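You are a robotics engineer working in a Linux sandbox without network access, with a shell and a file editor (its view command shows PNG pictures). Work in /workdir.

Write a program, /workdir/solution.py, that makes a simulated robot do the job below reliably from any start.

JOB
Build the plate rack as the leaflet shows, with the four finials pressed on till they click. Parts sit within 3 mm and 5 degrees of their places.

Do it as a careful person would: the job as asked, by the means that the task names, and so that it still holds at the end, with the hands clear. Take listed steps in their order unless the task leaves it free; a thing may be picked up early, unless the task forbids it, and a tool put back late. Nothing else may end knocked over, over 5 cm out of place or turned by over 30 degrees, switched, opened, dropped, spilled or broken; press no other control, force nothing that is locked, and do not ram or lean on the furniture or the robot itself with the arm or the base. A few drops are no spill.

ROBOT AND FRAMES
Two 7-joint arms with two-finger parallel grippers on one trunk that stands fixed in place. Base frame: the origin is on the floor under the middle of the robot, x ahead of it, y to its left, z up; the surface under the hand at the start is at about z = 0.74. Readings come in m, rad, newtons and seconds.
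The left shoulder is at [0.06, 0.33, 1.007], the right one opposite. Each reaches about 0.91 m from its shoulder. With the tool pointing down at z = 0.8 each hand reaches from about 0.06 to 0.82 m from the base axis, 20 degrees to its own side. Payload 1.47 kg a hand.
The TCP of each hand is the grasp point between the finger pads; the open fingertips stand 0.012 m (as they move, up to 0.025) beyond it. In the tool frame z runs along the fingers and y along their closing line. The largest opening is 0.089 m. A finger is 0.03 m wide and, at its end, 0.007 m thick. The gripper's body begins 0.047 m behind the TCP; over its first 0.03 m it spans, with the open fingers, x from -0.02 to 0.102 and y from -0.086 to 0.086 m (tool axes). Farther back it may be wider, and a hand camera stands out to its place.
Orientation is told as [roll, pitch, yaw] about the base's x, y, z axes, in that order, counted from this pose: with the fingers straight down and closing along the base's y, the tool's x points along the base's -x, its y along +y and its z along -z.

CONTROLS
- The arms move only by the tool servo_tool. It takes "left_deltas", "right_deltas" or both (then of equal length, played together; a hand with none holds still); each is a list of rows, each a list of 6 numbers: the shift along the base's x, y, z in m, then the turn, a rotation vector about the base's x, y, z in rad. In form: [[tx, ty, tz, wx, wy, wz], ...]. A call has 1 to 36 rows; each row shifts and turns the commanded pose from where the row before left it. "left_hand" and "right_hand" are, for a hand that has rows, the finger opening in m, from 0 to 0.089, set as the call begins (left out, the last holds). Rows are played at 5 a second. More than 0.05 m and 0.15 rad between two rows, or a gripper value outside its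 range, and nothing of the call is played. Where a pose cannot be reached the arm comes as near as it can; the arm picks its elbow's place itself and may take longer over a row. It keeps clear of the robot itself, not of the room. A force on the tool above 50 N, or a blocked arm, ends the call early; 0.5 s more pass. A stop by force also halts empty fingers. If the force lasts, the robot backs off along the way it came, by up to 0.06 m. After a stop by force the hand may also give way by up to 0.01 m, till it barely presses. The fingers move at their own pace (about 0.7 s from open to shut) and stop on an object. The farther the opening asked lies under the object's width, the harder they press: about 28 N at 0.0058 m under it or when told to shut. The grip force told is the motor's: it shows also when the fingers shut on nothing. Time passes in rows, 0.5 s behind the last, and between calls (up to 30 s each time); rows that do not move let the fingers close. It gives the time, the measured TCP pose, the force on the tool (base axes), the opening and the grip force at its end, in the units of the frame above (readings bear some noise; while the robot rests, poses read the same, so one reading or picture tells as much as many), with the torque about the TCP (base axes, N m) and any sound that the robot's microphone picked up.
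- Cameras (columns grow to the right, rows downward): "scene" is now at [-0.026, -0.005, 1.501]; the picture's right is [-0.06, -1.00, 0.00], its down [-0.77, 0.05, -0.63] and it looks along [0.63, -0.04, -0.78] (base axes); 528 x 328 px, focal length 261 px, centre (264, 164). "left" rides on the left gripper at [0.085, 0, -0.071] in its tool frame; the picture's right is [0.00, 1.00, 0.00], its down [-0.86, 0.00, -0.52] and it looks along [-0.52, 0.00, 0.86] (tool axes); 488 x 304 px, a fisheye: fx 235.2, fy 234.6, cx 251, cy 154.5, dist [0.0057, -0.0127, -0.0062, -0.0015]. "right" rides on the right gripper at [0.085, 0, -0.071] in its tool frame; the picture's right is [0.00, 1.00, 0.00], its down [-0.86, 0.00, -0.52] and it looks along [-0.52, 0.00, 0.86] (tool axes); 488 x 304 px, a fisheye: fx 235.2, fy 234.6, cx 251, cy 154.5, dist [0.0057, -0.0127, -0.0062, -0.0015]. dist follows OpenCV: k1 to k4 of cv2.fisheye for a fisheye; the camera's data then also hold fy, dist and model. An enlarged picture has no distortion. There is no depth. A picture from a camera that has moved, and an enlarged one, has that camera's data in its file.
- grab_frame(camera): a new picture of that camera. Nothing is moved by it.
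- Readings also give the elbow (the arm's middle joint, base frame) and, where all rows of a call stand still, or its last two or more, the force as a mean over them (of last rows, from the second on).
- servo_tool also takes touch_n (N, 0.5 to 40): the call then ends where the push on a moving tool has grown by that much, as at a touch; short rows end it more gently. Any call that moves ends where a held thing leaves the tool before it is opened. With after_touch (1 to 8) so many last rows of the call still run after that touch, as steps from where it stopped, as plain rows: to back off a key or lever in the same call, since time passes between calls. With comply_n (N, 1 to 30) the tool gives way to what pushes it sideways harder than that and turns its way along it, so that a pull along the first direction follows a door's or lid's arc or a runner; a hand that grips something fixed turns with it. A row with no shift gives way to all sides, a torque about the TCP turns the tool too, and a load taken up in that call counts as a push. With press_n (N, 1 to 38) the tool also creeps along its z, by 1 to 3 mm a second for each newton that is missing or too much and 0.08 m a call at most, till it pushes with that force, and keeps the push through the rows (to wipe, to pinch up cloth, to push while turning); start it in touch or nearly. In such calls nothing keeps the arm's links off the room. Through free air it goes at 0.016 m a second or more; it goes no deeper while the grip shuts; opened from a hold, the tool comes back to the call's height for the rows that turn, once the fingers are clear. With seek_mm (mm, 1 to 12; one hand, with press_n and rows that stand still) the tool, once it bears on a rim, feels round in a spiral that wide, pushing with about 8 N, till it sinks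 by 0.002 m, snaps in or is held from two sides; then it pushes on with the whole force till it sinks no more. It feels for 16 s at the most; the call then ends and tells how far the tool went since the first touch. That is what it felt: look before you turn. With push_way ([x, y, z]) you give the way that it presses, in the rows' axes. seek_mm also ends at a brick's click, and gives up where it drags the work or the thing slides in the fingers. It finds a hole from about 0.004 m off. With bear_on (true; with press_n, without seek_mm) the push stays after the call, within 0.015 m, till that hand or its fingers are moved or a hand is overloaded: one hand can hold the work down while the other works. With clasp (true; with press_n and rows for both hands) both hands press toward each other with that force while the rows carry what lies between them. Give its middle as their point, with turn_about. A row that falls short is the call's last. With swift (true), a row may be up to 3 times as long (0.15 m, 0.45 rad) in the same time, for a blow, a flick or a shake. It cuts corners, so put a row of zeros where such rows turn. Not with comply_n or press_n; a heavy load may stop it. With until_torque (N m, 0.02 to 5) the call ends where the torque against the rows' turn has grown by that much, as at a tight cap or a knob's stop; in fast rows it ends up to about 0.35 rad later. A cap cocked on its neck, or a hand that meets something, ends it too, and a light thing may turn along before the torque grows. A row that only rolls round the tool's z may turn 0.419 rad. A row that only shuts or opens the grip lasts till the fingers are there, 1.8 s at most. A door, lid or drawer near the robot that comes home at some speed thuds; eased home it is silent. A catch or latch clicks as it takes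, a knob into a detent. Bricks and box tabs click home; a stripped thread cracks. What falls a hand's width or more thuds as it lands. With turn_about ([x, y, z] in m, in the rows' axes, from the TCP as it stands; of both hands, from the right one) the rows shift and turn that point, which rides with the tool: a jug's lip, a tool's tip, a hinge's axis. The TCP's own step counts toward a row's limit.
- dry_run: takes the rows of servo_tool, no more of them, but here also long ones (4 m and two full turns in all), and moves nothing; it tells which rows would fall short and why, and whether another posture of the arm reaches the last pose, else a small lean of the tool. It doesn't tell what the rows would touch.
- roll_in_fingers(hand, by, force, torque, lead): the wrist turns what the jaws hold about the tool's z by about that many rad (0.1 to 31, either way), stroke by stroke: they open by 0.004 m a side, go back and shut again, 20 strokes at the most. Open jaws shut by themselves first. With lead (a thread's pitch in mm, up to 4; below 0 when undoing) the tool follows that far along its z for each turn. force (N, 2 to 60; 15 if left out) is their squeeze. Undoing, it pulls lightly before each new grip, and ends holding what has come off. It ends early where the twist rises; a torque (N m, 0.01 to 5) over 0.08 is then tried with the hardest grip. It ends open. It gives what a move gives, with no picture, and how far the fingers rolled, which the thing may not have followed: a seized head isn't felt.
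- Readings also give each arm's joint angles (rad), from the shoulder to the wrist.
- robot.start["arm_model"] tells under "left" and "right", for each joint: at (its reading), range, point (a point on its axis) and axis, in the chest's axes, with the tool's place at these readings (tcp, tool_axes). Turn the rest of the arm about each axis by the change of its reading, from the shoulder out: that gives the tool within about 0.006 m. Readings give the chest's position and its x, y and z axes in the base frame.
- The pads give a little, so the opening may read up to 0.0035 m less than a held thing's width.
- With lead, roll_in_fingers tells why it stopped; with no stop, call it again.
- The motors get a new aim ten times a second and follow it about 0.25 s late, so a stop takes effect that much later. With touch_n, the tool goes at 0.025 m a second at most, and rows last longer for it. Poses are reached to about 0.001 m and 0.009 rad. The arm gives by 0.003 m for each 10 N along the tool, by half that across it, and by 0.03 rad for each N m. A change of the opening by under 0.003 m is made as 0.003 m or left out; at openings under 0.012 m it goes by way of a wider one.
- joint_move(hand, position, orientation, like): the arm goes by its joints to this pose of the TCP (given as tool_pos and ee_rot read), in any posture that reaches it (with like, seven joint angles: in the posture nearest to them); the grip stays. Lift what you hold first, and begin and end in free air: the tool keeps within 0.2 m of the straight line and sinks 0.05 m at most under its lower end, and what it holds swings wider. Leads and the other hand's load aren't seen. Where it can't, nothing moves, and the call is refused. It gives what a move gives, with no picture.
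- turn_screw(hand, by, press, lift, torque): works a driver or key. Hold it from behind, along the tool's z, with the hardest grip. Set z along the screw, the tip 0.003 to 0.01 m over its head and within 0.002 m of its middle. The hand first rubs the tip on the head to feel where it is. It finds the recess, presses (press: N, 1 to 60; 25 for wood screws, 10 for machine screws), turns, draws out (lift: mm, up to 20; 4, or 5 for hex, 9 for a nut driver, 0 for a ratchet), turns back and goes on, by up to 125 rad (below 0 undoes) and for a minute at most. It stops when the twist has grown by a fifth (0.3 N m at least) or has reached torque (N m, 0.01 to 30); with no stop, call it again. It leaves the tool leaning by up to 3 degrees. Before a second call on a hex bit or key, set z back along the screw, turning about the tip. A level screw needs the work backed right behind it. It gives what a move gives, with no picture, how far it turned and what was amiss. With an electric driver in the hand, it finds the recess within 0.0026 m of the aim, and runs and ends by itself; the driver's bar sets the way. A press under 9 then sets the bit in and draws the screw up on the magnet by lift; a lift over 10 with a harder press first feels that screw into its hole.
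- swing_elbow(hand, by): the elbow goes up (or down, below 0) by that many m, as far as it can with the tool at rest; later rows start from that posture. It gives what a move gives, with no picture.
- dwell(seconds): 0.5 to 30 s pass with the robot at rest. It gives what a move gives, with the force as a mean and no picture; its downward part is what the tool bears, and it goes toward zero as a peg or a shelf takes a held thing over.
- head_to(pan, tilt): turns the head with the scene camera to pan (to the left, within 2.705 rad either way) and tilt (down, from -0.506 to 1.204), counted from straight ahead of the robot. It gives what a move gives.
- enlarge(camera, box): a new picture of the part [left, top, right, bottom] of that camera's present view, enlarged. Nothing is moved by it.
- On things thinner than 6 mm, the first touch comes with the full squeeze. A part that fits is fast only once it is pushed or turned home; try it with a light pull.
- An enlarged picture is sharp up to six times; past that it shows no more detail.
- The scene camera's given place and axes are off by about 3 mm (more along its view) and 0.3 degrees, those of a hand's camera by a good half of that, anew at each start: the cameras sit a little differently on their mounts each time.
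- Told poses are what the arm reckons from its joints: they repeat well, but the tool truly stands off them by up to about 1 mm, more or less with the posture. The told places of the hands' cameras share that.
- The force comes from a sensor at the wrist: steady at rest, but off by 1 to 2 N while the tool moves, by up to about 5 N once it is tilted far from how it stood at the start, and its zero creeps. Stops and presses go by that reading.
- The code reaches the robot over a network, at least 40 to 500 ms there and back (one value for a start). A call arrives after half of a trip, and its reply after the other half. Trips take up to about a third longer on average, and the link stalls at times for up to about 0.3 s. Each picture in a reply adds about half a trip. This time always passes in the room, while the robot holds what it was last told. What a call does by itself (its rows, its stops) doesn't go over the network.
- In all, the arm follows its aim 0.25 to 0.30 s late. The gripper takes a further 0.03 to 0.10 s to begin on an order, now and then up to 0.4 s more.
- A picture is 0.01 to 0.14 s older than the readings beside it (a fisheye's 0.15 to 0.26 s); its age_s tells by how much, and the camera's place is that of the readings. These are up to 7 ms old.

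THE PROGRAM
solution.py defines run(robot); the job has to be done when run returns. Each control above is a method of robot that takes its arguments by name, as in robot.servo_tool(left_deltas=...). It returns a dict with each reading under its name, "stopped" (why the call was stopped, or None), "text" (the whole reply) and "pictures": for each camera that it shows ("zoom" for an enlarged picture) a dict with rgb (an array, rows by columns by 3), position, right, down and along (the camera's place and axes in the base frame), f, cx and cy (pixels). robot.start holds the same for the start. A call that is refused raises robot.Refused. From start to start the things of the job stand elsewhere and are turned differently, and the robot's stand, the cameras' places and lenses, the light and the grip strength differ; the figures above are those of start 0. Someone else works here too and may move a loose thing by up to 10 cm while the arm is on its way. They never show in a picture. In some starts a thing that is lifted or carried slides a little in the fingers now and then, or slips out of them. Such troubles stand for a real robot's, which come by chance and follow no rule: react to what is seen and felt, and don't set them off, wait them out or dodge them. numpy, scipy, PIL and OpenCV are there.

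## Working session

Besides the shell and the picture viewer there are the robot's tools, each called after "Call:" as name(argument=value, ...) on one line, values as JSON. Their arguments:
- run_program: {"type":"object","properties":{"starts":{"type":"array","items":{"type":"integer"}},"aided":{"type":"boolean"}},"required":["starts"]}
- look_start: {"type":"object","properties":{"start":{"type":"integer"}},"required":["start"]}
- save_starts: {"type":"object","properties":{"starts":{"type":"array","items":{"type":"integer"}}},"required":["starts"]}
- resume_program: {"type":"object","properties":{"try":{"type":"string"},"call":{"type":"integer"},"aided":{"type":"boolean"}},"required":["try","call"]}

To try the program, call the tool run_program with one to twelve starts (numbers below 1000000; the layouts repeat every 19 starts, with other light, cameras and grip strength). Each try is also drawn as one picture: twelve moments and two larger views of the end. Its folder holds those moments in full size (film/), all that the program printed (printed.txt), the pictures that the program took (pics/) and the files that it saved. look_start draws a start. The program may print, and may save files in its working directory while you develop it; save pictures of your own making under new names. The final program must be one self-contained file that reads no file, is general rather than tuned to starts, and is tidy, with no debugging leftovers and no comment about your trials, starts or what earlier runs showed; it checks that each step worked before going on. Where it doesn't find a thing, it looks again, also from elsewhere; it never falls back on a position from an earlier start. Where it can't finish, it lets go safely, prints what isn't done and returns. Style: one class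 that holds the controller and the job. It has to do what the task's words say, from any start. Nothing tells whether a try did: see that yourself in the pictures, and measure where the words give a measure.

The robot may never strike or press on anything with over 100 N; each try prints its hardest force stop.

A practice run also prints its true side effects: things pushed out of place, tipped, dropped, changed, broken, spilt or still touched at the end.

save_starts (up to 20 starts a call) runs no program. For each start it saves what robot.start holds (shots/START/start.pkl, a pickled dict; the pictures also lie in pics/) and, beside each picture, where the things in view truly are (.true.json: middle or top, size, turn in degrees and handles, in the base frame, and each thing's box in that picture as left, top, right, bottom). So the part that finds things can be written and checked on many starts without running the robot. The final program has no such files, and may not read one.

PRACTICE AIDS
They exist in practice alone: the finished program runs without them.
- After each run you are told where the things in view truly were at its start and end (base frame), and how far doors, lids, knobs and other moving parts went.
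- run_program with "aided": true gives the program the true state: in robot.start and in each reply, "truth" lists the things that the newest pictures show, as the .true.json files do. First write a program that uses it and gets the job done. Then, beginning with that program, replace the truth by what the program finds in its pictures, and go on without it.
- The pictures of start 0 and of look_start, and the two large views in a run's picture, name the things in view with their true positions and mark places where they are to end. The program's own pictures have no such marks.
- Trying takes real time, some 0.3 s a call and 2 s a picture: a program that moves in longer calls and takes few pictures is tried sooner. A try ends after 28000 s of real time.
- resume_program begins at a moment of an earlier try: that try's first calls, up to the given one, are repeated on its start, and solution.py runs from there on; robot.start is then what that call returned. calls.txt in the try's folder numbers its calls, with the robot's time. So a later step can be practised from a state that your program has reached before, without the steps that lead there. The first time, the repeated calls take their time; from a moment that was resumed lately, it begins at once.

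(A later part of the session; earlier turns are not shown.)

```bash
cd /workdir; cat src/e_plan.py; cat src/z_dev.py
```

```text
    # ------------------------------------------------------------------ planning

    def hand_skin(self, opening):
        """Points on the hand in the tool's frame, and the room that each should be given."""
        key = round(opening, 3)
        if key not in self.skins:
            patches = [skin(solid, step) for solid, step in zip(
                hand_solids(np.eye(4), key), (0.006, 0.006, 0.01, 0.01, 0.013, 0.013, 0.02))]
            room = [np.full(len(patch), 0.005 * (k > 3)) for k, patch in enumerate(patches)]
            self.skins[key] = np.concatenate(patches), np.concatenate(room)
        return self.skins[key]

    def gap(self, points, room=0.0, skip=()):
        """The least distance from these points to any known thing, up to 0.06."""
        least = 0.06
        low, high = points.min(0) - least, points.max(0) + least
        for thing in self.things:
            if not any(thing is other for other in skip):
                for solid in solids(thing.kind, thing.pose):
                    extent = abs(solid[0][:3, :3]) @ solid[1]
                    if ((solid[0][:3, 3] + extent > low) & (solid[0][:3, 3] - extent < high)).all():
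                        least = min(least, (distance(points, solid) - room).min())
        return least

    def clearance(self, tool, opening, skip=()):
        """The hand's distance from the things on the table; below zero if it meets the table."""
        points, room = self.hand_skin(opening)
        points = apply(tool, points)
        above = (points[:, 2] - room).min() - self.table + 0.001
        return above if above < 0 else self.gap(points, room, skip)

    @staticmethod
    def part_skin(kind, frame):
        return np.concatenate([skin(solid, 0.01) for solid in solids(kind, frame)])

    @staticmethod
    def drawn_in(hand, tool):
        """The pose, brought toward the shoulder until the arm reaches it."""
        tool = tool.copy()
        while stretch(hand, tool) > 0.638:
            away = tool[:3, 3] - SHOULDER[hand]
            tool[:3, 3] -= 0.005 * away / length(away)
        return tool

    def travel(self, hand, goal, grip=None):
        """Takes the hand to a pose, by the lowest way over everything in between."""
        start, opening = self.aim[hand], self.opening(hand) if grip is None else grip
        load = self.held if self.held is not None and self.held.hand == hand else None
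        carried = self.part_skin(load.kind, load.grip) if load else None

        def room(tool):
            least = self.clearance(tool, opening, [load])
            return min(least, self.gap(apply(tool, carried), skip=[load])) if load else least

        def is_clear(tool):
            need = [at_end + 0.5 * length(tool[:2, 3] - end[:2, 3])
                    + 0.05 * abs(heading_of(tool) - heading_of(end)) for end, at_end in ends]
            return room(tool) > min(0.02, *need) - 0.001

        ends = [(end, room(end)) for end in (start, goal)]
        for level in min(start[2, 3], goal[2, 3]) + np.arange(0, 0.36, 0.015):
            way = [start, *(self.drawn_in(hand, raised(end, level - end[2, 3]))
                            for end in (start, goal) if level > end[2, 3]), goal]
            if all(is_clear(tool) for a, b in zip(way, way[1:]) for tool in between(a, b, 0.015)):
                return self.glide(hand, *way[1:], grip=grip)
        raise RuntimeError(f'there is no free way for the {hand} hand')

    @staticmethod
    def spins(hand, kind, frame):
        """The frames that describe the same placing of a part, each with a cost."""
        if kind in BOARDS:
            return [(frame, 0.0), (frame @ upright((0, 0, 0), np.pi), 0.0)]
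        return [(frame @ upright((0, 0, 0), bearing(hand, frame) + off - yaw_of(frame)), 0.25 * abs(off))
                for off in (0, -0.4, 0.4, -0.8, 0.8, -1.2, 1.2, -1.6, 1.6)]

    def stance(self, hand, part, frame, grip, lift, gaps):
        """The best way to stand the hand on a part at that pose: (cost, tool, opening) or None."""
        best = None
        for spun, cost in self.spins(hand, part.kind, frame):
            tool = spun @ grip
            poses = tool, raised(tool, lift)
            cost += 8 * max(0.0, *(stretch(hand, p) - 0.605 for p in poses))
            cost += 0.3 * max(0.0, abs(heading_of(tool) - bearing(hand, tool)) - 1.3)
            if not all(reachable(hand, p) for p in poses):
                continue
            for gap in gaps:
                narrow = cost + 40 * (gaps[0] - gap)
                if best and narrow >= best[0]:
                    break
                opening = WIDTH[part.kind] + 2 * gap
                free = self.clearance(tool, opening, [part])
                total = narrow + 120 * max(0.0, 0.005 - free)
                if free > 0.0005 and not (best and total >= best[0]):
                    best = (total, tool, opening)
        return best

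    def plan(self, part, goal, entry, hands=SIDE):
        """Chooses a hand and a grip with which a part can be taken and brought to a goal."""
        best = None
        source = self.levelled(part)
        for (grip, cost), hand in itertools.product(sorted(grips(part.kind), key=lambda g: g[1]), hands):
            cost += 0.05 * (hand != self.working)
            if best and cost >= best.cost:
                continue
            take = self.stance(hand, part, source, grip, 0.05, (0.01, 0.006, 0.003))
            if take is None or (best and cost + take[0] >= best.cost):
                continue
            early = 0.019 if part.kind == 'dowel' else 0.005
            give = self.stance(hand, part, raised(goal, early), grip, entry + 0.012 - early, (0.004,))
            if give and not (best and cost + take[0] + give[0] >= best.cost):
                best = SimpleNamespace(cost=cost + take[0] + give[0], hand=hand, opening=take[2],
                                       take=inverse(source) @ take[1], heading=heading_of(give[1]))
        return best

    @staticmethod
    def roll_of(bar):
        return np.arctan2(bar.pose[2, 1], bar.pose[2, 2])

    def levelled(self, part):
        """A part's pose for gripping: that of a bar without its roll, resting as low as it does."""
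        if part.kind not in BOARDS:
            return part.pose
        (_, wide, thick), roll = BOARDS[part.kind][0], self.roll_of(part)
        under = (wide * abs(np.sin(roll)) + thick * abs(np.cos(roll))) / 2
        frame = part.pose @ pose(thick / 2 * UP, turn([-roll, 0, 0])) @ pose(-under * UP)
        return raised(frame, max(0.0, self.table - frame[2, 3]))

    def bare_around(self, frame):
        """How far from a place the table was seen to be bare."""
        row, column = np.round((frame[:2, 3] - (MAP_X[0], MAP_Y[0])) / CELL).astype(int)
        return self.bare[row, column]

    def free_spot(self, part):
        """A place on the table to set a part down, from where it can be taken to the rack."""
        yaws = (0.0, np.pi / 2) if part.kind in BOARDS else (0.0,)
        spots = [upright((x, y, self.table), yaw) for x in np.arange(self.table_edge + 0.06, 0.7, 0.03)
                 for y in np.arange(-0.57, 0.58, 0.03) for yaw in yaws]
        spots.sort(key=lambda spot: length(spot[:2, 3] - part.pose[:2, 3])
                   + 0.1 * (part.kind in BOARDS) * abs(wrap(yaw_of(spot) - yaw_of(part.pose), np.pi)))

        def is_free(spot):
            points = self.part_skin(part.kind, spot)
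            return (self.bare_around(spot) > 0.03 and points[:, 0].min() > self.table_edge + 0.02
                    and self.gap(points, skip=[part]) > 0.045 and not self.in_the_way(part, spot, 0.05))

        for spot in itertools.islice(filter(is_free, spots), 40):
            plan = self.plan(part, spot, 0.03)
            if plan and self.usable(part, spot):
                return spot, plan
        raise RuntimeError(f'there is no free place for a {part.kind}')

    def sweep(self, site):
        """The base's poses on its way to a site."""
        shift = site[:3, 3] - self.base.pose[:3, 3]
        return [pose(share * shift) @ self.base.pose
                for share in np.linspace(0, 1, 2 + int(length(shift) / 0.02))]

    def in_the_way(self, thing, frame, margin, site=None):
        """Whether the base would come too near to a thing at that pose on its way to the site."""
        points = self.part_skin(thing.kind, frame)
        gaps = [distance(points, solids('base', step)[0]).min()
                for step in self.sweep(self.site if site is None else site)]
        return (min(gaps) < min(margin, gaps[0] - 0.002)
                or (thing.state == 'loose' and gaps[-1] < margin))

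    def usable(self, part, frame):
        """Whether a part at that pose could be taken to each of its slots once the rack stands."""
        known, was = self.things, part.pose
        earlier = list(SLOTS)[:list(SLOTS).index(part.kind)]
        self.things = [thing for thing in known if thing.state != 'built' and thing.kind not in earlier]
        self.things += [thing_at(kind, self.site @ pose(slot)) for kind in earlier for slot in SLOTS[kind]]
        self.things.append(thing_at('base', self.site))
        part.pose = frame
        plans = [self.plan(part, self.site @ pose(slot), ENTRY[part.kind]) for slot in SLOTS[part.kind]]
        self.things, part.pose = known, was
        good = sum(plan is not None and plan.cost < 1.6 for plan in plans)
        return good >= 2

    def tow_pose(self, shift):
        """A hand, and the pose that dips its fingers' corners into two holes of the base."""
        for tilt, row in itertools.product((0.6, 0.5, 0.75), sorted(ROWS, reverse=True)):
            spot = apply(self.base.pose, (0, row, 0.015))
            heading = wrap(yaw_of(self.base.pose) - np.pi / 2, np.pi)
            axes, ahead = tool_axes(heading, tilt), np.array([np.cos(heading), np.sin(heading), 0])
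            corner = spot - 0.007 / np.tan(2 * tilt) * ahead
            tool = pose(corner - axes @ (-0.015, 0, fingertip(TOW_OPENING)), axes)
            path = [raised(tool, 0.05)] + [pose(share * shift) @ tool for share in np.linspace(0, 1, 5)]
            for hand in sorted(SIDE, key=lambda hand: abs(stretch(hand, tool) - 0.55)):
                if all(reachable(hand, step) and stretch(hand, step) > 0.26
                       and self.clearance(step, TOW_OPENING, self.all_of('base', 'finial')) > 0.004
                       for step in path):
                    return hand, tool
        return None

    def choose_site(self):
        """The nearest place for the base at which the hands reach the whole rack with ease."""
        def strain(site):
            ends = apply(site, SLOTS['post'])[:, :2]
            reach = {hand: length(ends - SHOULDER[hand][:2]) for hand in SIDE}
            middles = apply(site, [(-0.05, y, 0) for y in ROWS])[:, :2]
            over = [reach['left'].max() - 0.765, np.minimum(*reach.values()).max() - 0.68,
                    length(middles - SHOULDER['right'][:2]).max() - 0.675]
            shift = length(site[:2, 3] - self.base.pose[:2, 3])
            return shift + 0.08 * (shift > 0) + 5 * np.maximum(over, 0).sum()

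        steps = 0.015 * np.arange(-20, 21)
        sites = sorted((pose((x, y, 0)) @ self.base.pose for x in steps for y in steps), key=strain)
        best = (np.inf, self.base.pose)
        for site in sites:
            cost, shift = strain(site), site[:3, 3] - self.base.pose[:3, 3]
            if cost > best[0]:
                break
            if shift.any() and corners(solids('base', site)[0])[:, 0].min() < self.table_edge + 0.03:
                continue
            for thing in self.things:
                if thing.state in ('fixed', 'loose') and cost < best[0]:
                    price = {'finial': 0.04, 'rail': 0.15, 'strip': 0.15}.get(thing.kind, 2.0)
                    cost += price if self.in_the_way(thing, thing.pose, 0.018, site) else 0
                    if thing.kind in ('rail', 'strip'):
                        near = distance(self.part_skin(thing.kind, thing.pose), solids('base', site)[0])
                        cost += 2 * max(0.0, 0.065 - np.median(near))
            if cost < best[0] and (not shift.any() or self.tow_pose(shift)):
                best = (cost, site)
        return best[1]


# ---- development tracing (not part of the final program)
import time as _time, traceback as _tb, os as _os, pickle as _pk
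np.set_printoptions(precision=4, suppress=True, linewidth=200)
_log = open('trace.txt', 'w', buffering=1)
_depth = [0]
_npic = [0]
def _f(a):
    if isinstance(a, SimpleNamespace):
        if hasattr(a, 'kind'): return f"{a.kind}@{_f(a.pose)}"
        if hasattr(a, 'take'): return f"plan({a.hand} c={a.cost:.2f} o={a.opening:.3f} take={_f(a.take)} h={a.heading:.2f})"
        return 'ns'
    if isinstance(a, np.ndarray) and a.shape == (4, 4):
        p = ' '.join(f'{x:.4f}' for x in a[:3, 3])
        if a[2, 2] < -0.05: return f"[{p} h{np.degrees(heading_of(a)):.1f} t{np.degrees(np.arccos(min(1,-a[2,2]))):.1f}]"
        return f"[{p} y{np.degrees(yaw_of(a)):.1f} l{np.degrees(lean_of(a)):.1f}]"
    if isinstance(a, (float, np.floating)): return f'{a:.4f}'
    if isinstance(a, (tuple, list)): return '(' + ','.join(map(_f, a)) + ')'
    return str(a) if isinstance(a, (str, int, np.ndarray, type(None))) else type(a).__name__
def _say(s): _log.write('  ' * _depth[0] + s + '\n')
def _trace(name):
    old = getattr(RackBuilder, name)
    def new(self, *a, **k):
        _say(f"{name} {' '.join(map(_f, a))} t={self.now['time']:.0f}")
        if name in ('add_part', 'recover') and _depth[0] == 0:
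            _pk.dump({k: v for k, v in self.__dict__.items() if k not in ('robot', 'skins')}, open(f'st{_ncall[0]:03d}.pkl', 'wb'))
        _depth[0] += 1
        try: r = old(self, *a, **k)
        finally: _depth[0] -= 1
        if r is not None: _say(f'  ={_f(r)}')
        if name in ('survey', 'calibrate'):
            _say('  things ' + ' '.join(_f(t) for t in self.things if t.state == 'loose' or t.kind in ('base', 'holder')))
        if name == 'calibrate': _say(f"  table {self.table:.4f} mounts { {c: (m * 1000).round(1).tolist() for c, m in self.mount.items()} }")
        return r
    setattr(RackBuilder, name, new)
for _n in _TRACE:
    if hasattr(RackBuilder, _n): _trace(_n)
_call = RackBuilder.call
_ncall = [0]
def _call2(self, control, **k):
    r = _call(self, control, **k)
    h = 'left' if 'left_deltas' in k else 'right' if 'right_deltas' in k else None
    if h:
        extra = [l for l in r['text'].split('\n') if any(w in l for w in ('reach', 'click', 'thud', 'ound'))]
        _say(f"#{_ncall[0]} {h[0]} n{len(k[h + '_deltas'])} {'T%.1f' % k['touch_n'] if 'touch_n' in k else ''} {_f(self.tool(h))} F{self.force(h)} o{self.opening(h)} {(r['stopped'] or '').replace('stopped in row','STOP').replace(' hand): the force on the tool changed by as much as was asked','touch').split(';')[0]} {' '.join(extra)[:200]}")
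    return r
RackBuilder.call = _call2
_fit = RackBuilder.fit
def _fit2(self, views, groups, *a, **k):
    ms = _fit(self, views, groups, *a, **k)
    tag = ''
    if len(views) <= 3:
        ims = []
        for v in views:
            im = np.clip(v.rgb, 0, 255).astype(np.uint8).copy()
            for m in ms:
                if m.view is v:
                    for u, ok in zip(project(v, apply(m.group.frame, m.local))[0], m.trust * (abs(m.miss) < 1.2)):
                        cv2.circle(im, (int(u[0] * 16), int(u[1] * 16)), 14, (0, 0, 255) if ok > 0.5 else (255, 0, 0), -1, cv2.LINE_AA, 4)
            ims.append(np.pad(im, ((0, 488 - im.shape[0]), (0, 0), (0, 0))))
        _npic[0] += 1; tag = f'ov{_npic[0]:03d}'
        cv2.imwrite(tag + '.jpg', np.hstack(ims)[..., ::-1], [cv2.IMWRITE_JPEG_QUALITY, 88])
    _say(f"fit {tag} " + ' | '.join(f"{g.things[0].kind} q{g.quality:.2f} n{g.count} d{(untwist(inverse(g.start) @ g.frame) * 1000).round(1)}" for g in groups))
    return ms
RackBuilder.fit = _fit2
_seen = []
def _truth(t):
    m = np.array(t.get('centre') or (0, 0, 0), float)
    if not any(n == t.get('name') and length(m - p) < 0.003 and abs(t['tilt'] - a) < 2 for n, p, a in _seen):
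        _seen.append((t.get('name'), m, t['tilt']))
        _say(f"TRUTH {t['name'].split()[-1]} {m} y{t['yaw']:.0f} t{t['tilt']} {t['foot_top_z']}")
class _Robot:
    def __init__(s, r): s._r = r; s.start = r.start; s.Refused = r.Refused
    def __getattr__(s, n):
        f = getattr(s._r, n)
        def g(**k):
            _ncall[0] += 1
            r = f(**k)
            for i, t in enumerate(r.get('truth') or []):
                _truth(t)
            if 'click' in r.get('text', '') or 'thud' in r.get('text', ''): _say('SOUND ' + str({k: v for k, v in r.items() if 'sound' in k}) + ' // ' + ' '.join(l for l in r['text'].split('\n') if 'click' in l or 'thud' in l))
            return r
        return g
_run = run
def run(robot):
    t = _time.time()
    try: _run(_Robot(robot))
    except Exception:
        _say(_tb.format_exc()); print(_tb.format_exc()[-160:])
    print('real', round(_time.time() - t), 'cpu', round(_time.process_time()))
```

```bash
cd /workdir; cat src/f_job.py
```

```text
    # ------------------------------------------------------------------ getting ready

    def vantage(self, hand, point, off, tilts, away=0.28):
        """A tool pose from which the hand's camera looks at a point, or None."""
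        for tilt in tilts:
            tool = pose((0, 0, 0), tool_axes(bearing(hand, pose(point)) + off, tilt))
            eye = tool @ self.eye[hand]
            tool[:3, 3] = point - away * eye[:3, 2] - eye[:3, 3]
            if reachable(hand, tool) and self.clearance(tool, 0.089) > 0.025:
                return tool
        return None

    def calibrate(self):
        """Measures how the three cameras sit, from views of the base out of several directions."""
        base = self.base
        views = [self.look_at('scene', [base])]
        found = self.group([base], (0.004, 0.004, FIXED, FIXED, FIXED, 0.02))
        matches = self.fit(views, [found])
        for hand in ('right', 'left'):
            for offs in ((-1.0, -0.7, -0.4), (0.0,), (1.0, 0.7, 0.4)):
                tools = (self.vantage(hand, apply(base.pose, 0.022 * UP), off, np.arange(0.1, 1.2, 0.1))
                         for off in offs)
                tool = next((tool for tool in tools if tool is not None), None)
                if tool is None:
                    continue
                self.use(hand)
                self.travel(hand, tool, grip=0.089)
                view = self.look_at(hand, [base])
                found = self.group([base], (0.005, 0.005, 0.003, 0.005, 0.005, 0.01))
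                seen = self.fit([view], [found])
                if found.quality < 0.6 or length(base.pose[:3, 3] - found.start[:3, 3]) > 0.015:
                    base.pose = found.start
                    raise RuntimeError('the base is not where it was seen')
                self.learn_colours(view)
                matches += seen
        base.pose = upright((*base.pose[:2, 3], TABLE), yaw_of(base.pose))
        found = self.group([base], (0.02, 0.02, 0.002, FIXED, FIXED, 0.05))
        mounts = dict(self.mount)
        for match in matches:
            match.group, match.trust = found, match.trust * (abs(match.miss) < 1.2) * 0.02
            match.view.pose = match.view.told @ twist(mounts[match.view.camera])
        for _ in range(4):
            self.adjust(matches, [found], mounts, MOUNT_DOUBT, np.inf)
        self.mount = mounts
        self.things = [raised_thing for raised_thing in self.things if raised_thing is base]
        self.table = base.pose[2, 3]

    def learn_colours(self, view):
        """Notes how the table and the base's wood look to a hand's camera."""
        tints = self.tints(view.rgb)
        spots = [(x, y, 0.022) for x in PITCHES for y in (-0.02, 0, 0.02)]
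        wood = np.median(sample(tints, project(view, apply(self.base.pose, [spots]))[0])[0], 0)
        lit = tints[tints[..., 2] > wood[2] - 1.0]
        table = np.median(lit[lit[:, 0] < np.percentile(lit[:, 0], 15) + 0.03], 0)
        self.palette.setdefault(view.camera, [table, wood[0] - table[0]])

    def make_room(self):
        """Slides the base to where both hands reach it, after clearing its way."""
        self.site = self.choose_site()
        for part in self.all_of('rail', 'strip', 'finial', state='loose'):
            if self.in_the_way(part, part.pose, 0.018) or (
                    part.kind == 'finial' and not self.usable(part, part.pose)):
                self.shift_aside(part)
        shift = self.site[:3, 3] - self.base.pose[:3, 3]
        if length(shift) > 0.005:
            self.slide_base(shift)
        if length(self.site[:2, 3] - self.base.pose[:2, 3]) > 0.025:
            raise RuntimeError('the base did not slide to its site')
        self.site = self.base.pose

    def slide_base(self, shift):
        """Hooks the fingertips into the base's holes and tows it along the table."""
        stand, was = self.tow_pose(shift), self.base.pose
        if stand is None:
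            raise RuntimeError('no hand gets at the base')
        hand, hooked = stand
        self.use(hand)
        self.travel(hand, raised(hooked, 0.05), grip=TOW_OPENING)
        views = [self.look_at(camera, [self.base], 0.02) for camera in (hand, 'scene')]
        if not self.refit(views, self.rack_group(0.004)):
            raise RuntimeError('the base is not where it was seen')
        hooked = self.base.pose @ inverse(was) @ hooked
        self.glide(hand, raised(hooked, 0.02), pace=0.012)
        if self.feel(hand, (raised(hooked, -0.004), 0.002), force=3.0) > 0.0075:
            raise RuntimeError('the fingers missed the holes of the base')
        self.move(hand, (raised(self.aim[hand], -0.001), 0.002))
        start = self.aim[hand]
        goal = pose(shift * (1 + 0.003 / length(shift))) @ start
        for _ in range(3):
            if self.feel(hand, (goal, 0.005), force=14.0) < 0.008:
                break
        moved = (self.tool(hand)[:3, 3] - start[:3, 3]) * (1, 1, 0)
        self.shift_group(self.rack_group(), np.r_[self.base.pose[:3, :3].T @ moved, 0, 0, 0])
        self.ease(hand)
        self.move(hand, (raised(self.aim[hand], 0.012), 0.004))
        self.glide(hand, self.drawn_in(hand, raised(self.aim[hand], 0.05)), pace=0.012)
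        views = [self.look_at(camera, [self.base], 0.02) for camera in (hand, 'scene')]
        if not self.refit(views, self.rack_group(0.006)):
            raise RuntimeError('the base did not follow the fingers')

    # ------------------------------------------------------------------ handling parts

    def pick(self, part, goal, entry, plan):
        """Checks a part from close by, takes it and lifts it. Returns the plan that was used."""
        for _ in range(3):
            hand, planned = plan.hand, self.levelled(part) @ plan.take
            self.use(hand)
            self.travel(hand, raised(planned, 0.05), grip=plan.opening)
            self.check_part(hand, part)
            take = self.levelled(part) @ plan.take
            if (length(untwist(inverse(planned) @ take) * (1, 1, 1, .1, .1, .1)) < 0.006
                    and self.clearance(take, plan.opening, [part]) > 0):
                break
            plan = self.plan(part, goal, entry)
            if plan is None:
                raise RuntimeError(f'a {part.kind} cannot be taken where it lies')
        else:
            raise RuntimeError(f'a {part.kind} does not hold still')
        self.move(hand, (raised(take, 0.04), 0.01))
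        if self.feel(hand, (raised(take, 0.006), 0.005), (take, 0.002), force=3.5) > 0.003:
            raise RuntimeError(f'the fingers met something on their way to a {part.kind}')
        if self.now['stopped']:
            self.move(hand, (raised(self.aim[hand], 0.0015), 0.002))
        self.set_grip(hand, 0.0)
        if abs(self.opening(hand) - WIDTH[part.kind]) > 0.005:
            self.set_grip(hand, plan.opening)
            raise RuntimeError(f'the fingers did not close on a {part.kind}')
        part.grip, part.hand, part.origin = self.centred(part, hand), hand, (part.pose, part.state)
        self.held, part.state = part, 'held'
        self.glide(hand, raised(self.aim[hand], 0.035), pace=0.012)
        return plan

    def check_part(self, hand, part):
        """Measures a loose part from above, and the bars beside it."""
        views = [self.look_at(hand, [part], 0.03)]
        if part.kind in BOARDS:
            views.append(self.look_at('scene', [part], 0.03))
        if not self.refit(views, self.loose_group(part)):
            self.forget(part)
            raise RuntimeError(f'a {part.kind} is not where it was seen')

    def centred(self, part, hand):
        """A part's pose in the tool's frame once the jaws have closed on it."""
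        grip = inverse(self.tool(hand)) @ part.pose
        axis = grip[:3, 0 if part.kind in BOARDS else 2]
        square = Rotation.align_vectors([axis * (1, 0, 1)], [axis])[0].as_matrix()
        pads = pose(fingertip(WIDTH[part.kind]) * UP)
        grip = pads @ pose(rotation=square) @ inverse(pads) @ grip
        return pose((0, -solids(part.kind, grip)[0][0][1, 3], 0)) @ grip

    def set_down(self, goal, heading, state='loose'):
        """Stands the held part on the table, or in the holder, and takes the hand off it."""
        part = self.held
        hand, down = part.hand, self.tool_for(goal @ inverse(self.levelled(part)) @ part.pose, heading)
        self.travel(hand, raised(down, 0.025))
        self.feel(hand, (raised(down, 0.008), 0.005), (raised(down, -0.006), 0.002), force=3.0)
        self.let_go(hand, WIDTH[part.kind] + 0.016)
        part.pose, part.state = upright((*part.pose[:2, 3], goal[2, 3]), yaw_of(part.pose)), state
        self.glide(hand, raised(self.aim[hand], 0.05), pace=0.012)
        self.check_part(hand, part)

    def shift_aside(self, part):
        spot, plan = self.free_spot(part)
        self.set_down(spot, self.pick(part, spot, 0.03, plan).heading)

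    def tool_for(self, goal, heading):
        """The tool pose that puts the held part at a goal, heading about that way."""
        tool = goal @ inverse(self.held.grip)
        swing = heading - heading_of(tool)
        if self.held.kind in BOARDS:
            swing = np.pi * round(swing / np.pi)
        middle = solids(self.held.kind, goal)[0][0][:3, 3]
        return upright(middle, swing) @ pose(-middle) @ tool

    def measure_hold(self):
        """Fits the held part and the rack in the same pictures."""
        part, hand = self.held, self.held.hand
        if part.kind in BOARDS:
            close = self.look_at(hand, [part])
        else:
            close = self.look(hand, corners((part.pose, np.array([0.06, 0.06, 0.001]), True)))
        views = [close, self.look_at('scene', self.rack() + [part], 0.0)]
        pads = self.tool(hand) @ pose((fingertip(WIDTH[part.kind]) - 0.005) * UP)
        for slide, swing, doubt in ((0.0015, 0.025, 0.0015), (0.006, 0.15, 0.006)):
            poses = [(thing, thing.pose) for thing in self.things]
            groups = [self.rack_group(doubt),
                      self.group([part], (slide, 0.0004, slide, 0.004, swing, 0.004), pads)]
            self.fit(views, groups)
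            if min(group.quality for group in groups) > 0.5:
                part.grip = inverse(self.tool(hand)) @ part.pose
                return
            for thing, frame in poses:
                thing.pose = frame
        raise RuntimeError(f'the {part.kind} in the hand and the rack cannot be made out')

    def align(self, slot, heading):
        """Holds the part just over its slot. Returns the tool pose that seats it."""
        part, hand = self.held, self.held.hand
        above = ENTRY[part.kind] + 0.009
        self.travel(hand, raised(self.tool_for(self.base.pose @ pose(slot), heading), above + 0.005))
        for _ in range(5):
            self.measure_hold()
            seated = self.tool_for(self.base.pose @ pose(slot), heading)
            off = untwist(inverse(self.tool(hand)) @ raised(seated, self.tool(hand)[2, 3] - seated[2, 3]))
            if not reachable(hand, raised(seated, above)):
                raise RuntimeError(f'the {part.kind} sits too far askew in the hand')
            self.glide(hand, raised(seated, above), pace=0.01)
            if length(off[:3]) < 0.004 and length(off[3:]) < 0.03:
                foot = self.base.pose @ pose(slot)
                return pose(foot[:3, 3] - part.pose[:3, 3] + self.tool(hand)[:3, 3], seated[:3, :3])
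        raise RuntimeError(f'the {part.kind} does not come to rest over its place')

    def insert(self, slot, heading):
        """Lowers the held part into its slot and lets it go there."""
        part, hand = self.held, self.held.hand
        for _ in range(4):
            seated = self.align(slot, heading)
            over = self.aim[hand]
            early = next(lift for lift in np.arange(0, 0.06, 0.0005)
                         if self.clearance(raised(seated, lift), WIDTH[part.kind], [part]) > 0.0012)
            if self.lower(seated, early):
                break
            self.glide(hand, over, pace=0.008)
        else:
            raise RuntimeError(f'the {part.kind} does not go into its place')
        self.let_go(hand, WIDTH[part.kind] + 0.009)
        part.state, part.slot = 'started', slot
        if part.kind == 'dowel':
            self.feed(part, raised(seated, early))
        else:
            self.move(hand, (raised(self.aim[hand], 0.008), 0.004), (raised(self.aim[hand], 0.04), 0.012))
        if part.kind == 'dowel' or (part.kind == 'finial' and not self.clicked):
            self.tamp(part)
        part.pose, part.state = self.base.pose @ pose(slot), 'built'

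    def lower(self, seated, early):
        """Feels the held part onto the rack and pushes it down. Returns if it has gone in."""
        part, hand = self.held, self.held.hand
        entry, free = ENTRY[part.kind], self.force(hand)

        def depth():
            return seated[2, 3] + entry - self.tool(hand)[2, 3]

        legs = [(raised(seated, entry + 0.005), 0.004), (raised(seated, entry - 0.005), 0.002)]
        if part.kind in ('post', 'rail', 'strip'):
            legs += [(raised(seated, early + 0.004), 0.005), (raised(seated, early - 0.003), 0.002)]
        self.feel(hand, *legs, force=4.0)
        self.clicked = False
        if part.kind in ('dowel', 'finial') or 0.004 < depth() < entry - early - 0.002:
            self.push(hand, raised(seated, early), 22 if part.kind == 'dowel' else 16, free)
        self.ease(hand)
        return depth() > {'dowel': 0.008, 'finial': 0.002}.get(part.kind, entry - early - 0.003)

    def push(self, hand, goal, force, free):
        """Pushes straight down to a goal, till it clicks or needs more than that force."""
        sunk = 0.0
        for _ in range(24):
            tool, load = self.tool(hand), self.force(hand) - free
            left = tool[2, 3] - goal[2, 3]
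            if left < 0.0008 or load[2] > force or self.clicked:
                return
            # The arm gives sideways under load; this keeps the fingertips on their line.
            wanted = pose(0.0003 * load * (1, 1, 0)) @ raised(goal, left)
            straight = wanted @ inverse(tool) @ self.aim[hand]
            step = min(left + 0.0005, max(2 * sunk, 0.003), 0.03)
            self.move(hand, (squared(raised(straight, -step)), max(0.002, step / 6)),
                      **({'touch_n': 8.0} if step > 0.008 else {}))
            sunk = tool[2, 3] - self.tool(hand)[2, 3]

    def ease(self, hand):
        """Takes the push off the tool without moving it."""
        if length(self.tool(hand)[:3, 3] - self.aim[hand][:3, 3]) > 0.002:
            self.move(hand, (self.tool(hand), 0.004))

    def feed(self, dowel, lowest):
        """Feels for the top of a dowel that slid in the fingers, and pushes it on with new grips."""
        hand, release = dowel.hand, WIDTH['dowel'] + 0.009
        before = np.inf
        for _ in range(6):
            for lift in np.arange(0.015, 0.13, 0.012):
                self.move(hand, (raised(lowest, lift), 0.006), grip=release)
                self.set_grip(hand, 0.0)
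                if self.opening(hand) < 0.004:
                    break
                self.set_grip(hand, release)
            dowel.pose = raised(self.base.pose @ pose(dowel.slot), lift + 0.004)
            if lift < 0.02 or lift >= before:
                return
            before = lift
            self.set_grip(hand, release)
            self.move(hand, (raised(lowest, lift - 0.018), 0.006))
            self.set_grip(hand, 0.0)
            self.push(hand, lowest, 22, self.force(hand))
            self.ease(hand)
            self.set_grip(hand, release)

    def tamp(self, part):
        """Presses on a part's top with the shut fingers until it is down at its place."""
        place = self.base.pose @ pose(part.slot)
        top = apply(place, TURNED[part.kind][-1, 1] * UP)
        proud = max(part.pose[2, 3] - place[2, 3], 0.0)
        ways = sorted(itertools.product(SIDE, (0, 0.2, 0.35, 0.5, 0.65), (0, -0.6, 0.6)),
                      key=lambda way: way[1] + 0.6 * (way[0] != self.working))
        for hand, tilt, off in ways:
            axes = tool_axes(bearing(hand, place) + off, tilt)
            edge = -0.0135 if tilt and part.kind == 'dowel' else 0.0
            down = pose(top - axes @ (edge, 0, fingertip(0)), axes)
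            over = raised(down, proud + 0.006)
            if (reachable(hand, over) and stretch(hand, over) < 0.615
                    and self.clearance(raised(down, 0.004), 0.0, [part]) > 0.002):
                break
        else:
            raise RuntimeError(f'no hand can press on the {part.kind}')
        self.use(hand)
        self.travel(hand, over, grip=0.0)
        free, self.clicked = self.force(hand), False
        self.feel(hand, (down, 0.003), force=3.0)
        self.push(hand, raised(down, -0.002), 36 if part.kind == 'dowel' else 42, free)
        short = self.tool(hand)[2, 3] - down[2, 3]
        self.ease(hand)
        self.move(hand, (raised(down, 0.03 + short), 0.01))
        part.pose = raised(place, short)
        if short > 0.0025 and not (part.kind == 'finial' and self.clicked):
            raise RuntimeError(f'the {part.kind} does not go down')

    # ------------------------------------------------------------------ the job

    def open_slots(self, kind):
        filled = [part.slot for part in self.all_of(kind, state='built')]
        return [slot for slot in SLOTS[kind] if slot not in filled]

    def add_part(self, kind):
        """Takes the handiest part of a kind to one of its open slots."""
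        parts = [part for part in self.all_of(kind) if part.state != 'built']
        if not parts:
            raise RuntimeError(f'no {kind} is to be seen')
        slots = sorted(self.open_slots(kind), key=lambda slot: (-slot[1], slot[0]))
        if kind in ('post', 'dowel'):
            parts = sorted(parts, key=lambda part: part.pose[0, 3] + 0.2 * part.pose[1, 3])[:1]
        if kind != 'finial':
            slots = sorted(slots, key=lambda slot: slot[1])[:1]
        flat = [part for part in parts if kind not in BOARDS or abs(self.roll_of(part)) < 0.2]
        choices = [(self.plan(part, self.base.pose @ pose(slot), ENTRY[kind]), part, slot)
                   for part in flat for slot in slots]
        choices = [choice for choice in choices if choice[0]]
        if not choices:
            return self.shift_aside(parts[0])
        plan, part, slot = min(choices, key=lambda choice: choice[0].cost)
        plan = self.pick(part, self.base.pose @ pose(slot), ENTRY[kind], plan)
        self.insert(slot, plan.heading)

    def recover(self):
        """Frees the working hand after a failed step, and looks at the table anew."""
        hand = self.working
        if hand is not None:
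            self.aim[hand] = self.tool(hand)
            if self.held is not None:
                frame, state = self.held.origin
                self.set_down(frame, bearing(hand, frame), state)
            self.glide(hand, self.drawn_in(hand, raised(self.aim[hand], 0.05)), pace=0.012)
        self.survey()

    def persist(self, step, tries=4):
        """Does a step; if it fails, recovers and does it again."""
        for attempt in range(tries):
            try:
                if attempt:
                    self.recover()
                return step()
            except RuntimeError as trouble:
                print(f'Trouble: {trouble}.')
                if attempt == tries - 1:
                    raise

    def build(self):
        self.unfold()
        self.survey()
        self.persist(self.calibrate)
        self.survey()
        self.persist(self.make_room)
        self.assemble()

    def assemble(self):
        for kind in SLOTS:
            while self.open_slots(kind):
                self.persist(lambda: self.add_part(kind))
        self.use(None)


def run(robot):
    RackBuilder(robot).build()
```

```bash
cd /workdir; ls runs/015_start37 | head -80 | tr '\n' ' '; echo; grep -n "SOUND\|click" runs/01*/trace.txt | head -20; grep -c "" runs/015_start37/calls.txt; grep -n -i "click\|heard" runs/015_start37/calls.txt | head; tail -20 runs/015_start37/printed.txt
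```

```text
calls.txt film film.png ov001.jpg ov002.jpg ov003.jpg ov004.jpg ov005.jpg ov006.jpg ov007.jpg ov008.jpg ov009.jpg ov010.jpg ov011.jpg ov012.jpg ov013.jpg ov014.jpg ov015.jpg ov016.jpg ov017.jpg ov018.jpg ov019.jpg ov020.jpg ov021.jpg ov022.jpg ov023.jpg ov024.jpg ov025.jpg ov026.jpg ov027.jpg ov028.jpg ov029.jpg ov030.jpg ov031.jpg ov032.jpg ov033.jpg ov034.jpg ov035.jpg ov036.jpg ov037.jpg ov038.jpg ov039.jpg ov040.jpg ov041.jpg ov042.jpg ov043.jpg ov044.jpg ov045.jpg ov046.jpg ov047.jpg ov048.jpg ov049.jpg ov050.jpg ov051.jpg ov052.jpg ov053.jpg ov054.jpg ov055.jpg ov056.jpg ov057.jpg ov058.jpg ov059.jpg ov060.jpg ov061.jpg ov062.jpg ov063.jpg pics printed.txt solution.py st095.pkl st128.pkl st142.pkl st155.pkl st168.pkl st185.pkl st198.pkl st212.pkl st333.pkl st372.pkl st409.pkl 
runs/012_start24/trace.txt:233:      SOUND {} // heard: thud
runs/014_start25/trace.txt:377:    SOUND {} // heard: thud, thud, thud
runs/014_start37/trace.txt:419:    SOUND {} // heard: thud, thud, thud
runs/015_start33/trace.txt:700:      SOUND {} // heard: thud
765
Trouble: a finial is not where it was seen.
real 1926 cpu 59
```

```bash
cd /workdir; grep -n "add_part\|recover" runs/015_start37/trace.txt | head -70; cat build.py mkres.py seg.sh
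```

```text
177:add_part post t=185
224:add_part post t=239
248:add_part post t=263
271:add_part post t=287
294:add_part rail t=312
320:add_part rail t=345
344:add_part rail t=367
367:add_part dowel t=392
549:add_part dowel t=660
613:add_part dowel t=718
669:add_part dowel t=773
727:add_part dowel t=829
794:add_part dowel t=892
861:add_part dowel t=954
923:add_part dowel t=1013
988:add_part strip t=1077
1014:add_part strip t=1108
1034:add_part finial t=1134
1039:recover  t=1137
1051:add_part finial t=1145
1097:add_part finial t=1199
1136:add_part finial t=1249
1166:add_part finial t=1289
import sys
s=''.join(open(f'src/{n}.py').read() for n in ('a_head','b_ctrl','c_fit','d_find','e_plan','f_job'))
if len(sys.argv)>1:
    s+="\n_TRACE='survey calibrate make_room choose_site slide_base pick set_down shift_aside free_spot align insert press add_part recover check_part tamp feed settle inspect scout erect verify'.split()\n"+open('src/z_dev.py').read()
    for f in sys.argv[2:]: s+=open(f).read()
open('solution.py','w').write(s)
compile(s,'solution.py','exec')
# mkres.py state.pkl [code] : dev solution that resumes from a pickled controller state
import sys,base64,zlib,subprocess
subprocess.run(['python3','build.py','dev'],check=True)
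b=base64.b64encode(zlib.compress(open(sys.argv[1],'rb').read())).decode()
code=sys.argv[2] if len(sys.argv)>2 else 'S.assemble()'
open('solution.py','a').write(f'''
def _run(robot):
    import base64, zlib
    st = _pk.loads(zlib.decompress(base64.b64decode("{b}")))
    S = RackBuilder(SimpleNamespace(start=dict(st['now'], pictures=st['lens'])))
    S.__dict__.update(st); S.robot = robot
    {code}
''')
#!/bin/bash
# seg.sh run pattern nth lines [width]
f=runs/$1/trace.txt
n=$(grep -n "$2" $f | sed -n ${3:-1}p | cut -d: -f1)
tail -n +$n $f | grep -v "^ *fit  \|^ *=plan\|^ *=\[" | sed -E "s/^ +/ /; s/0\.([0-9]{4})/.\1/g; s/ +/ /g; s/TRUTH/T/; s/\(lefttouch|\(righttouch//" | head -${4:-20} | cut -c1-${5:-110}
```

```bash
cd /workdir; ./seg.sh 015_start37 "add_part strip" 1 48 150; ./seg.sh 015_start37 "add_part finial" 4 70 150; tail -3 runs/015_start37/calls.txt | cut -c1-300
```

```text
add_part strip t=1077
 pick strip@[.7190 -.2379 .7468 y0.1 l1.3] [.5770 .1240 .8622 y101.8 l0.0] .0170 plan(right c=0.14 o=0.048 take=[-.0600 .0000 .0232 h-0.0 t0.0] h=1.78
 #616 l n14 [.2494 .5599 1.0501 h28.6 t0.0] F[-0.1 -0.1 1.1] o0.0 
 #617 r n17 [.6598 -.2380 .8187 h-0.1 t0.1] F[-0.1 0.3 0.3] o0.048 
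 check_part right strip@[.7190 -.2379 .7468 y0.1 l1.3] t=1085
 fit ov051 strip q0.97 n172 d[-4.5 0.5 3.9 15.7 0.3 0.8]
 #620 r n1 [.6554 -.2378 .8131 h-0.1 t0.1] F[0.3 0.4 0.2] o0.048 
 #621 r n11 T3.5 [.6553 -.2371 .7717 h0.0 t0.2] F[0.5 0. 0. ] o0.048 
 #622 r n1 [.6553 -.2372 .7720 h0.0 t0.1] F[0.6 0.1 0.1] o.0281 
 T strip [ 0.715 -0.238 0.791] y0 t0 [0.786, 0.795]
 #623 r n5 [.6549 -.2372 .8071 h0.0 t0.2] F[0.2 0.5 0. ] o.0281 
 insert (.0000,-.0500,.1230) 1.7773 t=1093
 align (.0000,-.0500,.1230) 1.7773 t=1093
 T strip [0.578 0.126 0.897] y101 t2 [0.892, 0.902]
 #624 r n20 [.5891 .0667 .9128 h101.8 t2.3] F[0. 0.7 0.2] o.0281 
 #625 r n3 [.5893 .0657 .9148 h101.8 t2.3] F[0. 0.7 0. ] o.0281 
 fit ov052 base q0.74 n1205 d[ 0.4 0.5 -0. 0. -0. 0.7] | strip q0.93 n241 d[-0.1 -0.2 -0.3 -2.5 3.2 3.6]
 T strip [0.577 0.125 0.893] y102 t2 [0.888, 0.898]
 #628 r n3 [.5882 .0658 .9097 h101.8 t2.3] F[ 0.1 0.5 -0.1] o.0281 
 T strip [0.577 0.125 0.87 ] y102 t2 [0.865, 0.875]
 #629 r n12 T4.0 [.5888 .0658 .8862 h101.8 t2.3] F[0.3 0.5 0.1] o.0281 
 T strip [0.577 0.125 0.866] y102 t0 [0.862, 0.87]
 #630 r n1 [.5888 .0658 .8863 h102.1 t2.3] F[0.3 0.7 0.5] o.0367 
 #631 r n6 [.5883 .0660 .9271 h102.1 t2.4] F[0.4 0.6 0.7] o.0367 
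add_part strip t=1108
 pick strip@[.6806 -.3358 .7468 y7.8 l2.6] [.4786 .1037 .8622 y101.9 l0.0] .0170 plan(right c=0.04 o=0.048 take=[-.0150 .0000 .0232 h-0.0 t0.0] h=1.78
 #632 r n18 [.6650 -.3382 .8192 h7.8 t1.9] F[0.3 0.5 0.4] o.0476 
 check_part right strip@[.6806 -.3358 .7468 y7.8 l2.6] t=1112
 fit ov053 strip q0.98 n198 d[ 0.3 -2.6 -1.2 -2.9 -7.7 5.6]
 #635 r n2 [.6664 -.3412 .8084 h7.8 t2.5] F[0.1 0.3 0.9] o.0476 
 #636 r n11 T3.5 [.6656 -.3412 .7674 h8.3 t2.5] F[0.4 0.1 0.2] o.0476 
 #637 r n1 [.6656 -.3412 .7677 h8.3 t2.5] F[0.7 0.4 0.3] o.0281 
 #638 r n5 [.6654 -.3414 .8027 h8.3 t2.5] F[0.5 0.2 0.2] o.0281 
 insert (.0000,.0500,.1230) 1.7781 t=1120
 align (.0000,.0500,.1230) 1.7781 t=1120
 #639 r n21 [.4810 .0890 .9160 h101.8 t1.9] F[-0.1 0.4 0. ] o.0281 
 fit ov054 base q0.71 n917 d[ 0.2 0.4 0. 0. -0. -1.9] | strip q0.96 n210 d[ 0.4 -0.1 0.3 -0.2 6. 0.3]
 #642 r n3 [.4811 .0886 .9114 h101.8 t1.9] F[ 0.2 0.1 -0.2] o.0281 
 T dowel [0.67 0.046 0.757] y-77 t101 [0.737, 0.778]
 #643 r n12 T4.0 [.4803 .0890 .8872 h101.8 t1.8] F[-0.6 0.1 1.9] o.0281 
 #644 r n1 [.4805 .0887 .8859 h101.8 t1.8] F[-0.2 0.5 0.3] o.0367 
 #645 r n6 [.4801 .0885 .9270 h101.8 t1.9] F[0.1 0.5 0.6] o.0367 
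add_part finial t=1134
 pick finial@[.3659 .1500 .7392 y-5.7 l0.0] [.5036 -.0184 .8702 y101.8 l0.0] .0090 plan(right c=0.10 o=0.045 take=[.0000 .0000 .0327 h86.1 t0.0] h=0.6
 #646 r n8 [.3653 .1492 .8220 h80.3 t0.4] F[0.3 0.4 0.3] o.0449 
 check_part right finial@[.3659 .1500 .7392 y-5.7 l0.0] t=1137
 fit ov055 finial q0.09 n94 d[-0.3 -2.6 0. 0. -0. 0. ]
recover t=1137
add_part finial t=1249
 pick finial@[.3733 .2157 .7392 y0.0 l0.0] [.6014 .0021 .8702 y101.9 l0.0] .0090 plan(right c=0.50 o=0.045 take=[-.0022 -.0039 .0324 h60.1 t22.9] h=0.
 #724 l n13 [.2484 .5594 1.0503 h28.7 t0.3] F[ 0.1 -0.2 0.6] o0.0 
 #725 l n3 [.2504 .5590 1.0501 h28.7 t0.3] F[-0.2 -0.5 0.4] o0.0 
 #726 r n24 [.3718 .2130 .8208 h60.4 t23.1] F[0. 0.3 0. ] o.0449 
 check_part right finial@[.3733 .2157 .7392 y0.0 l0.0] t=1260
 fit ov060 finial q0.80 n105 d[-2.1 0.9 -0. -0. 0. -0. ]
 #728 r n2 [.3700 .2148 .8108 h60.4 t23.1] F[0. 0.6 0.3] o.0449 
 #729 r n11 T3.5 [.3697 .2150 .7711 h60.4 t23.1] F[-0.1 0.3 0.2] o.0449 
 #730 r n1 [.3697 .2150 .7711 h60.4 t23.1] F[0. 0.2 0.3] o.0242 
 #731 r n5 [.3693 .2143 .8058 h60.4 t23.1] F[0. 0. 0.2] o.0242 
 #732 r n3 [.3695 .2132 .8068 h60.4 t22.7] F[ 0. -0.2 -0.1] o.0242 
 insert (-.1250,-.0500,.1310) .5502 t=1269
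 align (-.1250,-.0500,.1310) .5502 t=1269
 #733 r n15 [.5997 .0007 .9248 h31.6 t23.2] F[ 0.2 0.4 -0.4] o.0242 
 fit ov061 base q0.78 n1273 d[-0.2 -1.5 -0. 0. -0. 1.4] | finial q0.80 n86 d[-0.2 -0.2 -0.6 -1.7 4.1 -0.6]
 #736 r n3 [.6017 .0017 .9199 h31.6 t22.7] F[-0.1 0. -0.1] o.0242 
 #737 r n7 T4.0 [.6017 .0014 .9056 h31.6 t22.7] F[0. 0.1 0.1] o.0242 
 #738 r n2 [.6017 .0005 .9025 h31.6 t22.7] F[-0.1 0.4 -0.1] o.0242 
 #739 r n1 [.6026 .0018 .9016 h31.1 t23.2] F[-0.2 0. -0.1] o.0242 
 #740 r n1 [.6025 .0018 .9016 h31.1 t23.2] F[-0.3 -0.1 0. ] o.0335 
 #741 r n6 [.6023 .0019 .9418 h31.1 t23.2] F[-0.1 0.4 0.1] o.0335 
 tamp finial@[.6042 .0029 .8701 y-29.2 l0.4] t=1283
 #742 r n6 [.6027 .0021 .9310 h31.5 t0.0] F[-0.1 0.5 0.2] o0.0 
 #743 r n3 T3.0 [.6030 .0018 .9250 h31.5 t0.0] F[-0.1 0.6 -0.3] o0.0 
 T strip [0.577 0.124 0.867] y102 t2 [0.858, 0.876]
 #744 r n2 [.6031 .0027 .9215 h31.5 t0.0] F[0.4 0.5 0. ] o0.0 
 #745 r n4 [.6026 .0022 .9520 h31.5 t0.0] F[ 0. 0.5 -0.1] o0.0 
add_part finial t=1289
 pick finial@[.3969 .0890 .7392 y-13.4 l0.0] [.5513 .2469 .8702 y101.9 l0.0] .0090 plan(right c=0.50 o=0.045 take=[-.0002 -.0045 .0324 h87.5 t22.9] h=
 #746 r n14 [.3961 .0853 .8218 h74.0 t22.7] F[0.2 0.2 0. ] o.0445 
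 check_part right finial@[.3969 .0890 .7392 y-13.4 l0.0] t=1293
 fit ov062 finial q0.69 n101 d[-1.7 1.2 -0. -0. 0. -0. ]
 #748 r n2 [.3947 .0872 .8118 h74.0 t22.7] F[ 0.6 0.3 -0.1] o.0445 
 #749 r n11 T3.5 [.3945 .0870 .7720 h74.0 t22.7] F[0.7 0.4 0. ] o.0445 
 #750 r n1 [.3944 .0871 .7722 h74.0 t22.7] F[0.4 0.4 0.3] o0.025 
 #751 r n5 [.3945 .0871 .8064 h74.0 t22.7] F[ 0.2 0.2 -0.1] o0.025 
 insert (.1250,-.0500,.1310) .8653 t=1300
 align (.1250,-.0500,.1310) .8653 t=1300
 #752 r n13 [.5496 .2448 .9266 h49.6 t22.7] F[ 0.2 0. -0.3] o0.025 
 fit ov063 base q0.73 n547 d[ 0.2 0.9 0. 0. -0. -6.3] | finial q0.81 n84 d[-0.7 -0.1 0.7 -0.6 16.3 -0.2]
 #755 r n3 [.5496 .2449 .9226 h49.6 t21.7] F[0.4 0.3 0.1] o0.025 
 #756 r n7 T4.0 [.5499 .2448 .9076 h49.6 t21.7] F[ 0.1 0.1 -0.1] o0.025 
 #757 r n2 [.5491 .2447 .9055 h49.6 t21.7] F[0. 0. 0.5] o0.025 
 #758 r n1 [.5492 .2448 .9035 h49.6 t21.7] F[-0.3 0.1 0.3] o0.025 
 #759 r n1 [.5492 .2448 .9036 h49.6 t21.7] F[-0.1 0. 0.3] o.0339 
 #760 r n6 [.5492 .2446 .9446 h49.6 t21.7] F[ 0.6 -0.1 -0.1] o.0339 
 tamp finial@[.5511 .2471 .8695 y-37.8 l0.1] t=1314
 #761 r n3 [.5470 .2407 .9290 h49.6 t19.8] F[0. 0.1 0.2] o0.0 
 #762 r n3 T3.0 [.5460 .2405 .9241 h49.6 t19.8] F[0.5 0.1 0.5] o0.0 
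 #763 r n2 [.5458 .2405 .9209 h49.6 t20.2] F[0.2 0.1 0.8] o0.0 
 #764 r n4 [.5468 .2404 .9512 h49.4 t19.8] F[ 0.2 0.1 -0.1] o0.0 
#765 r n24 [.2513 -.5604 1.0499 h-28.6 t0.2] F[0.2 0.3 0. ] o0.0 
763 1317.2 s servo_tool
764 1318.9 s servo_tool
765 1324.5 s servo_tool
```

View /workdir/runs/015_start37/film.png

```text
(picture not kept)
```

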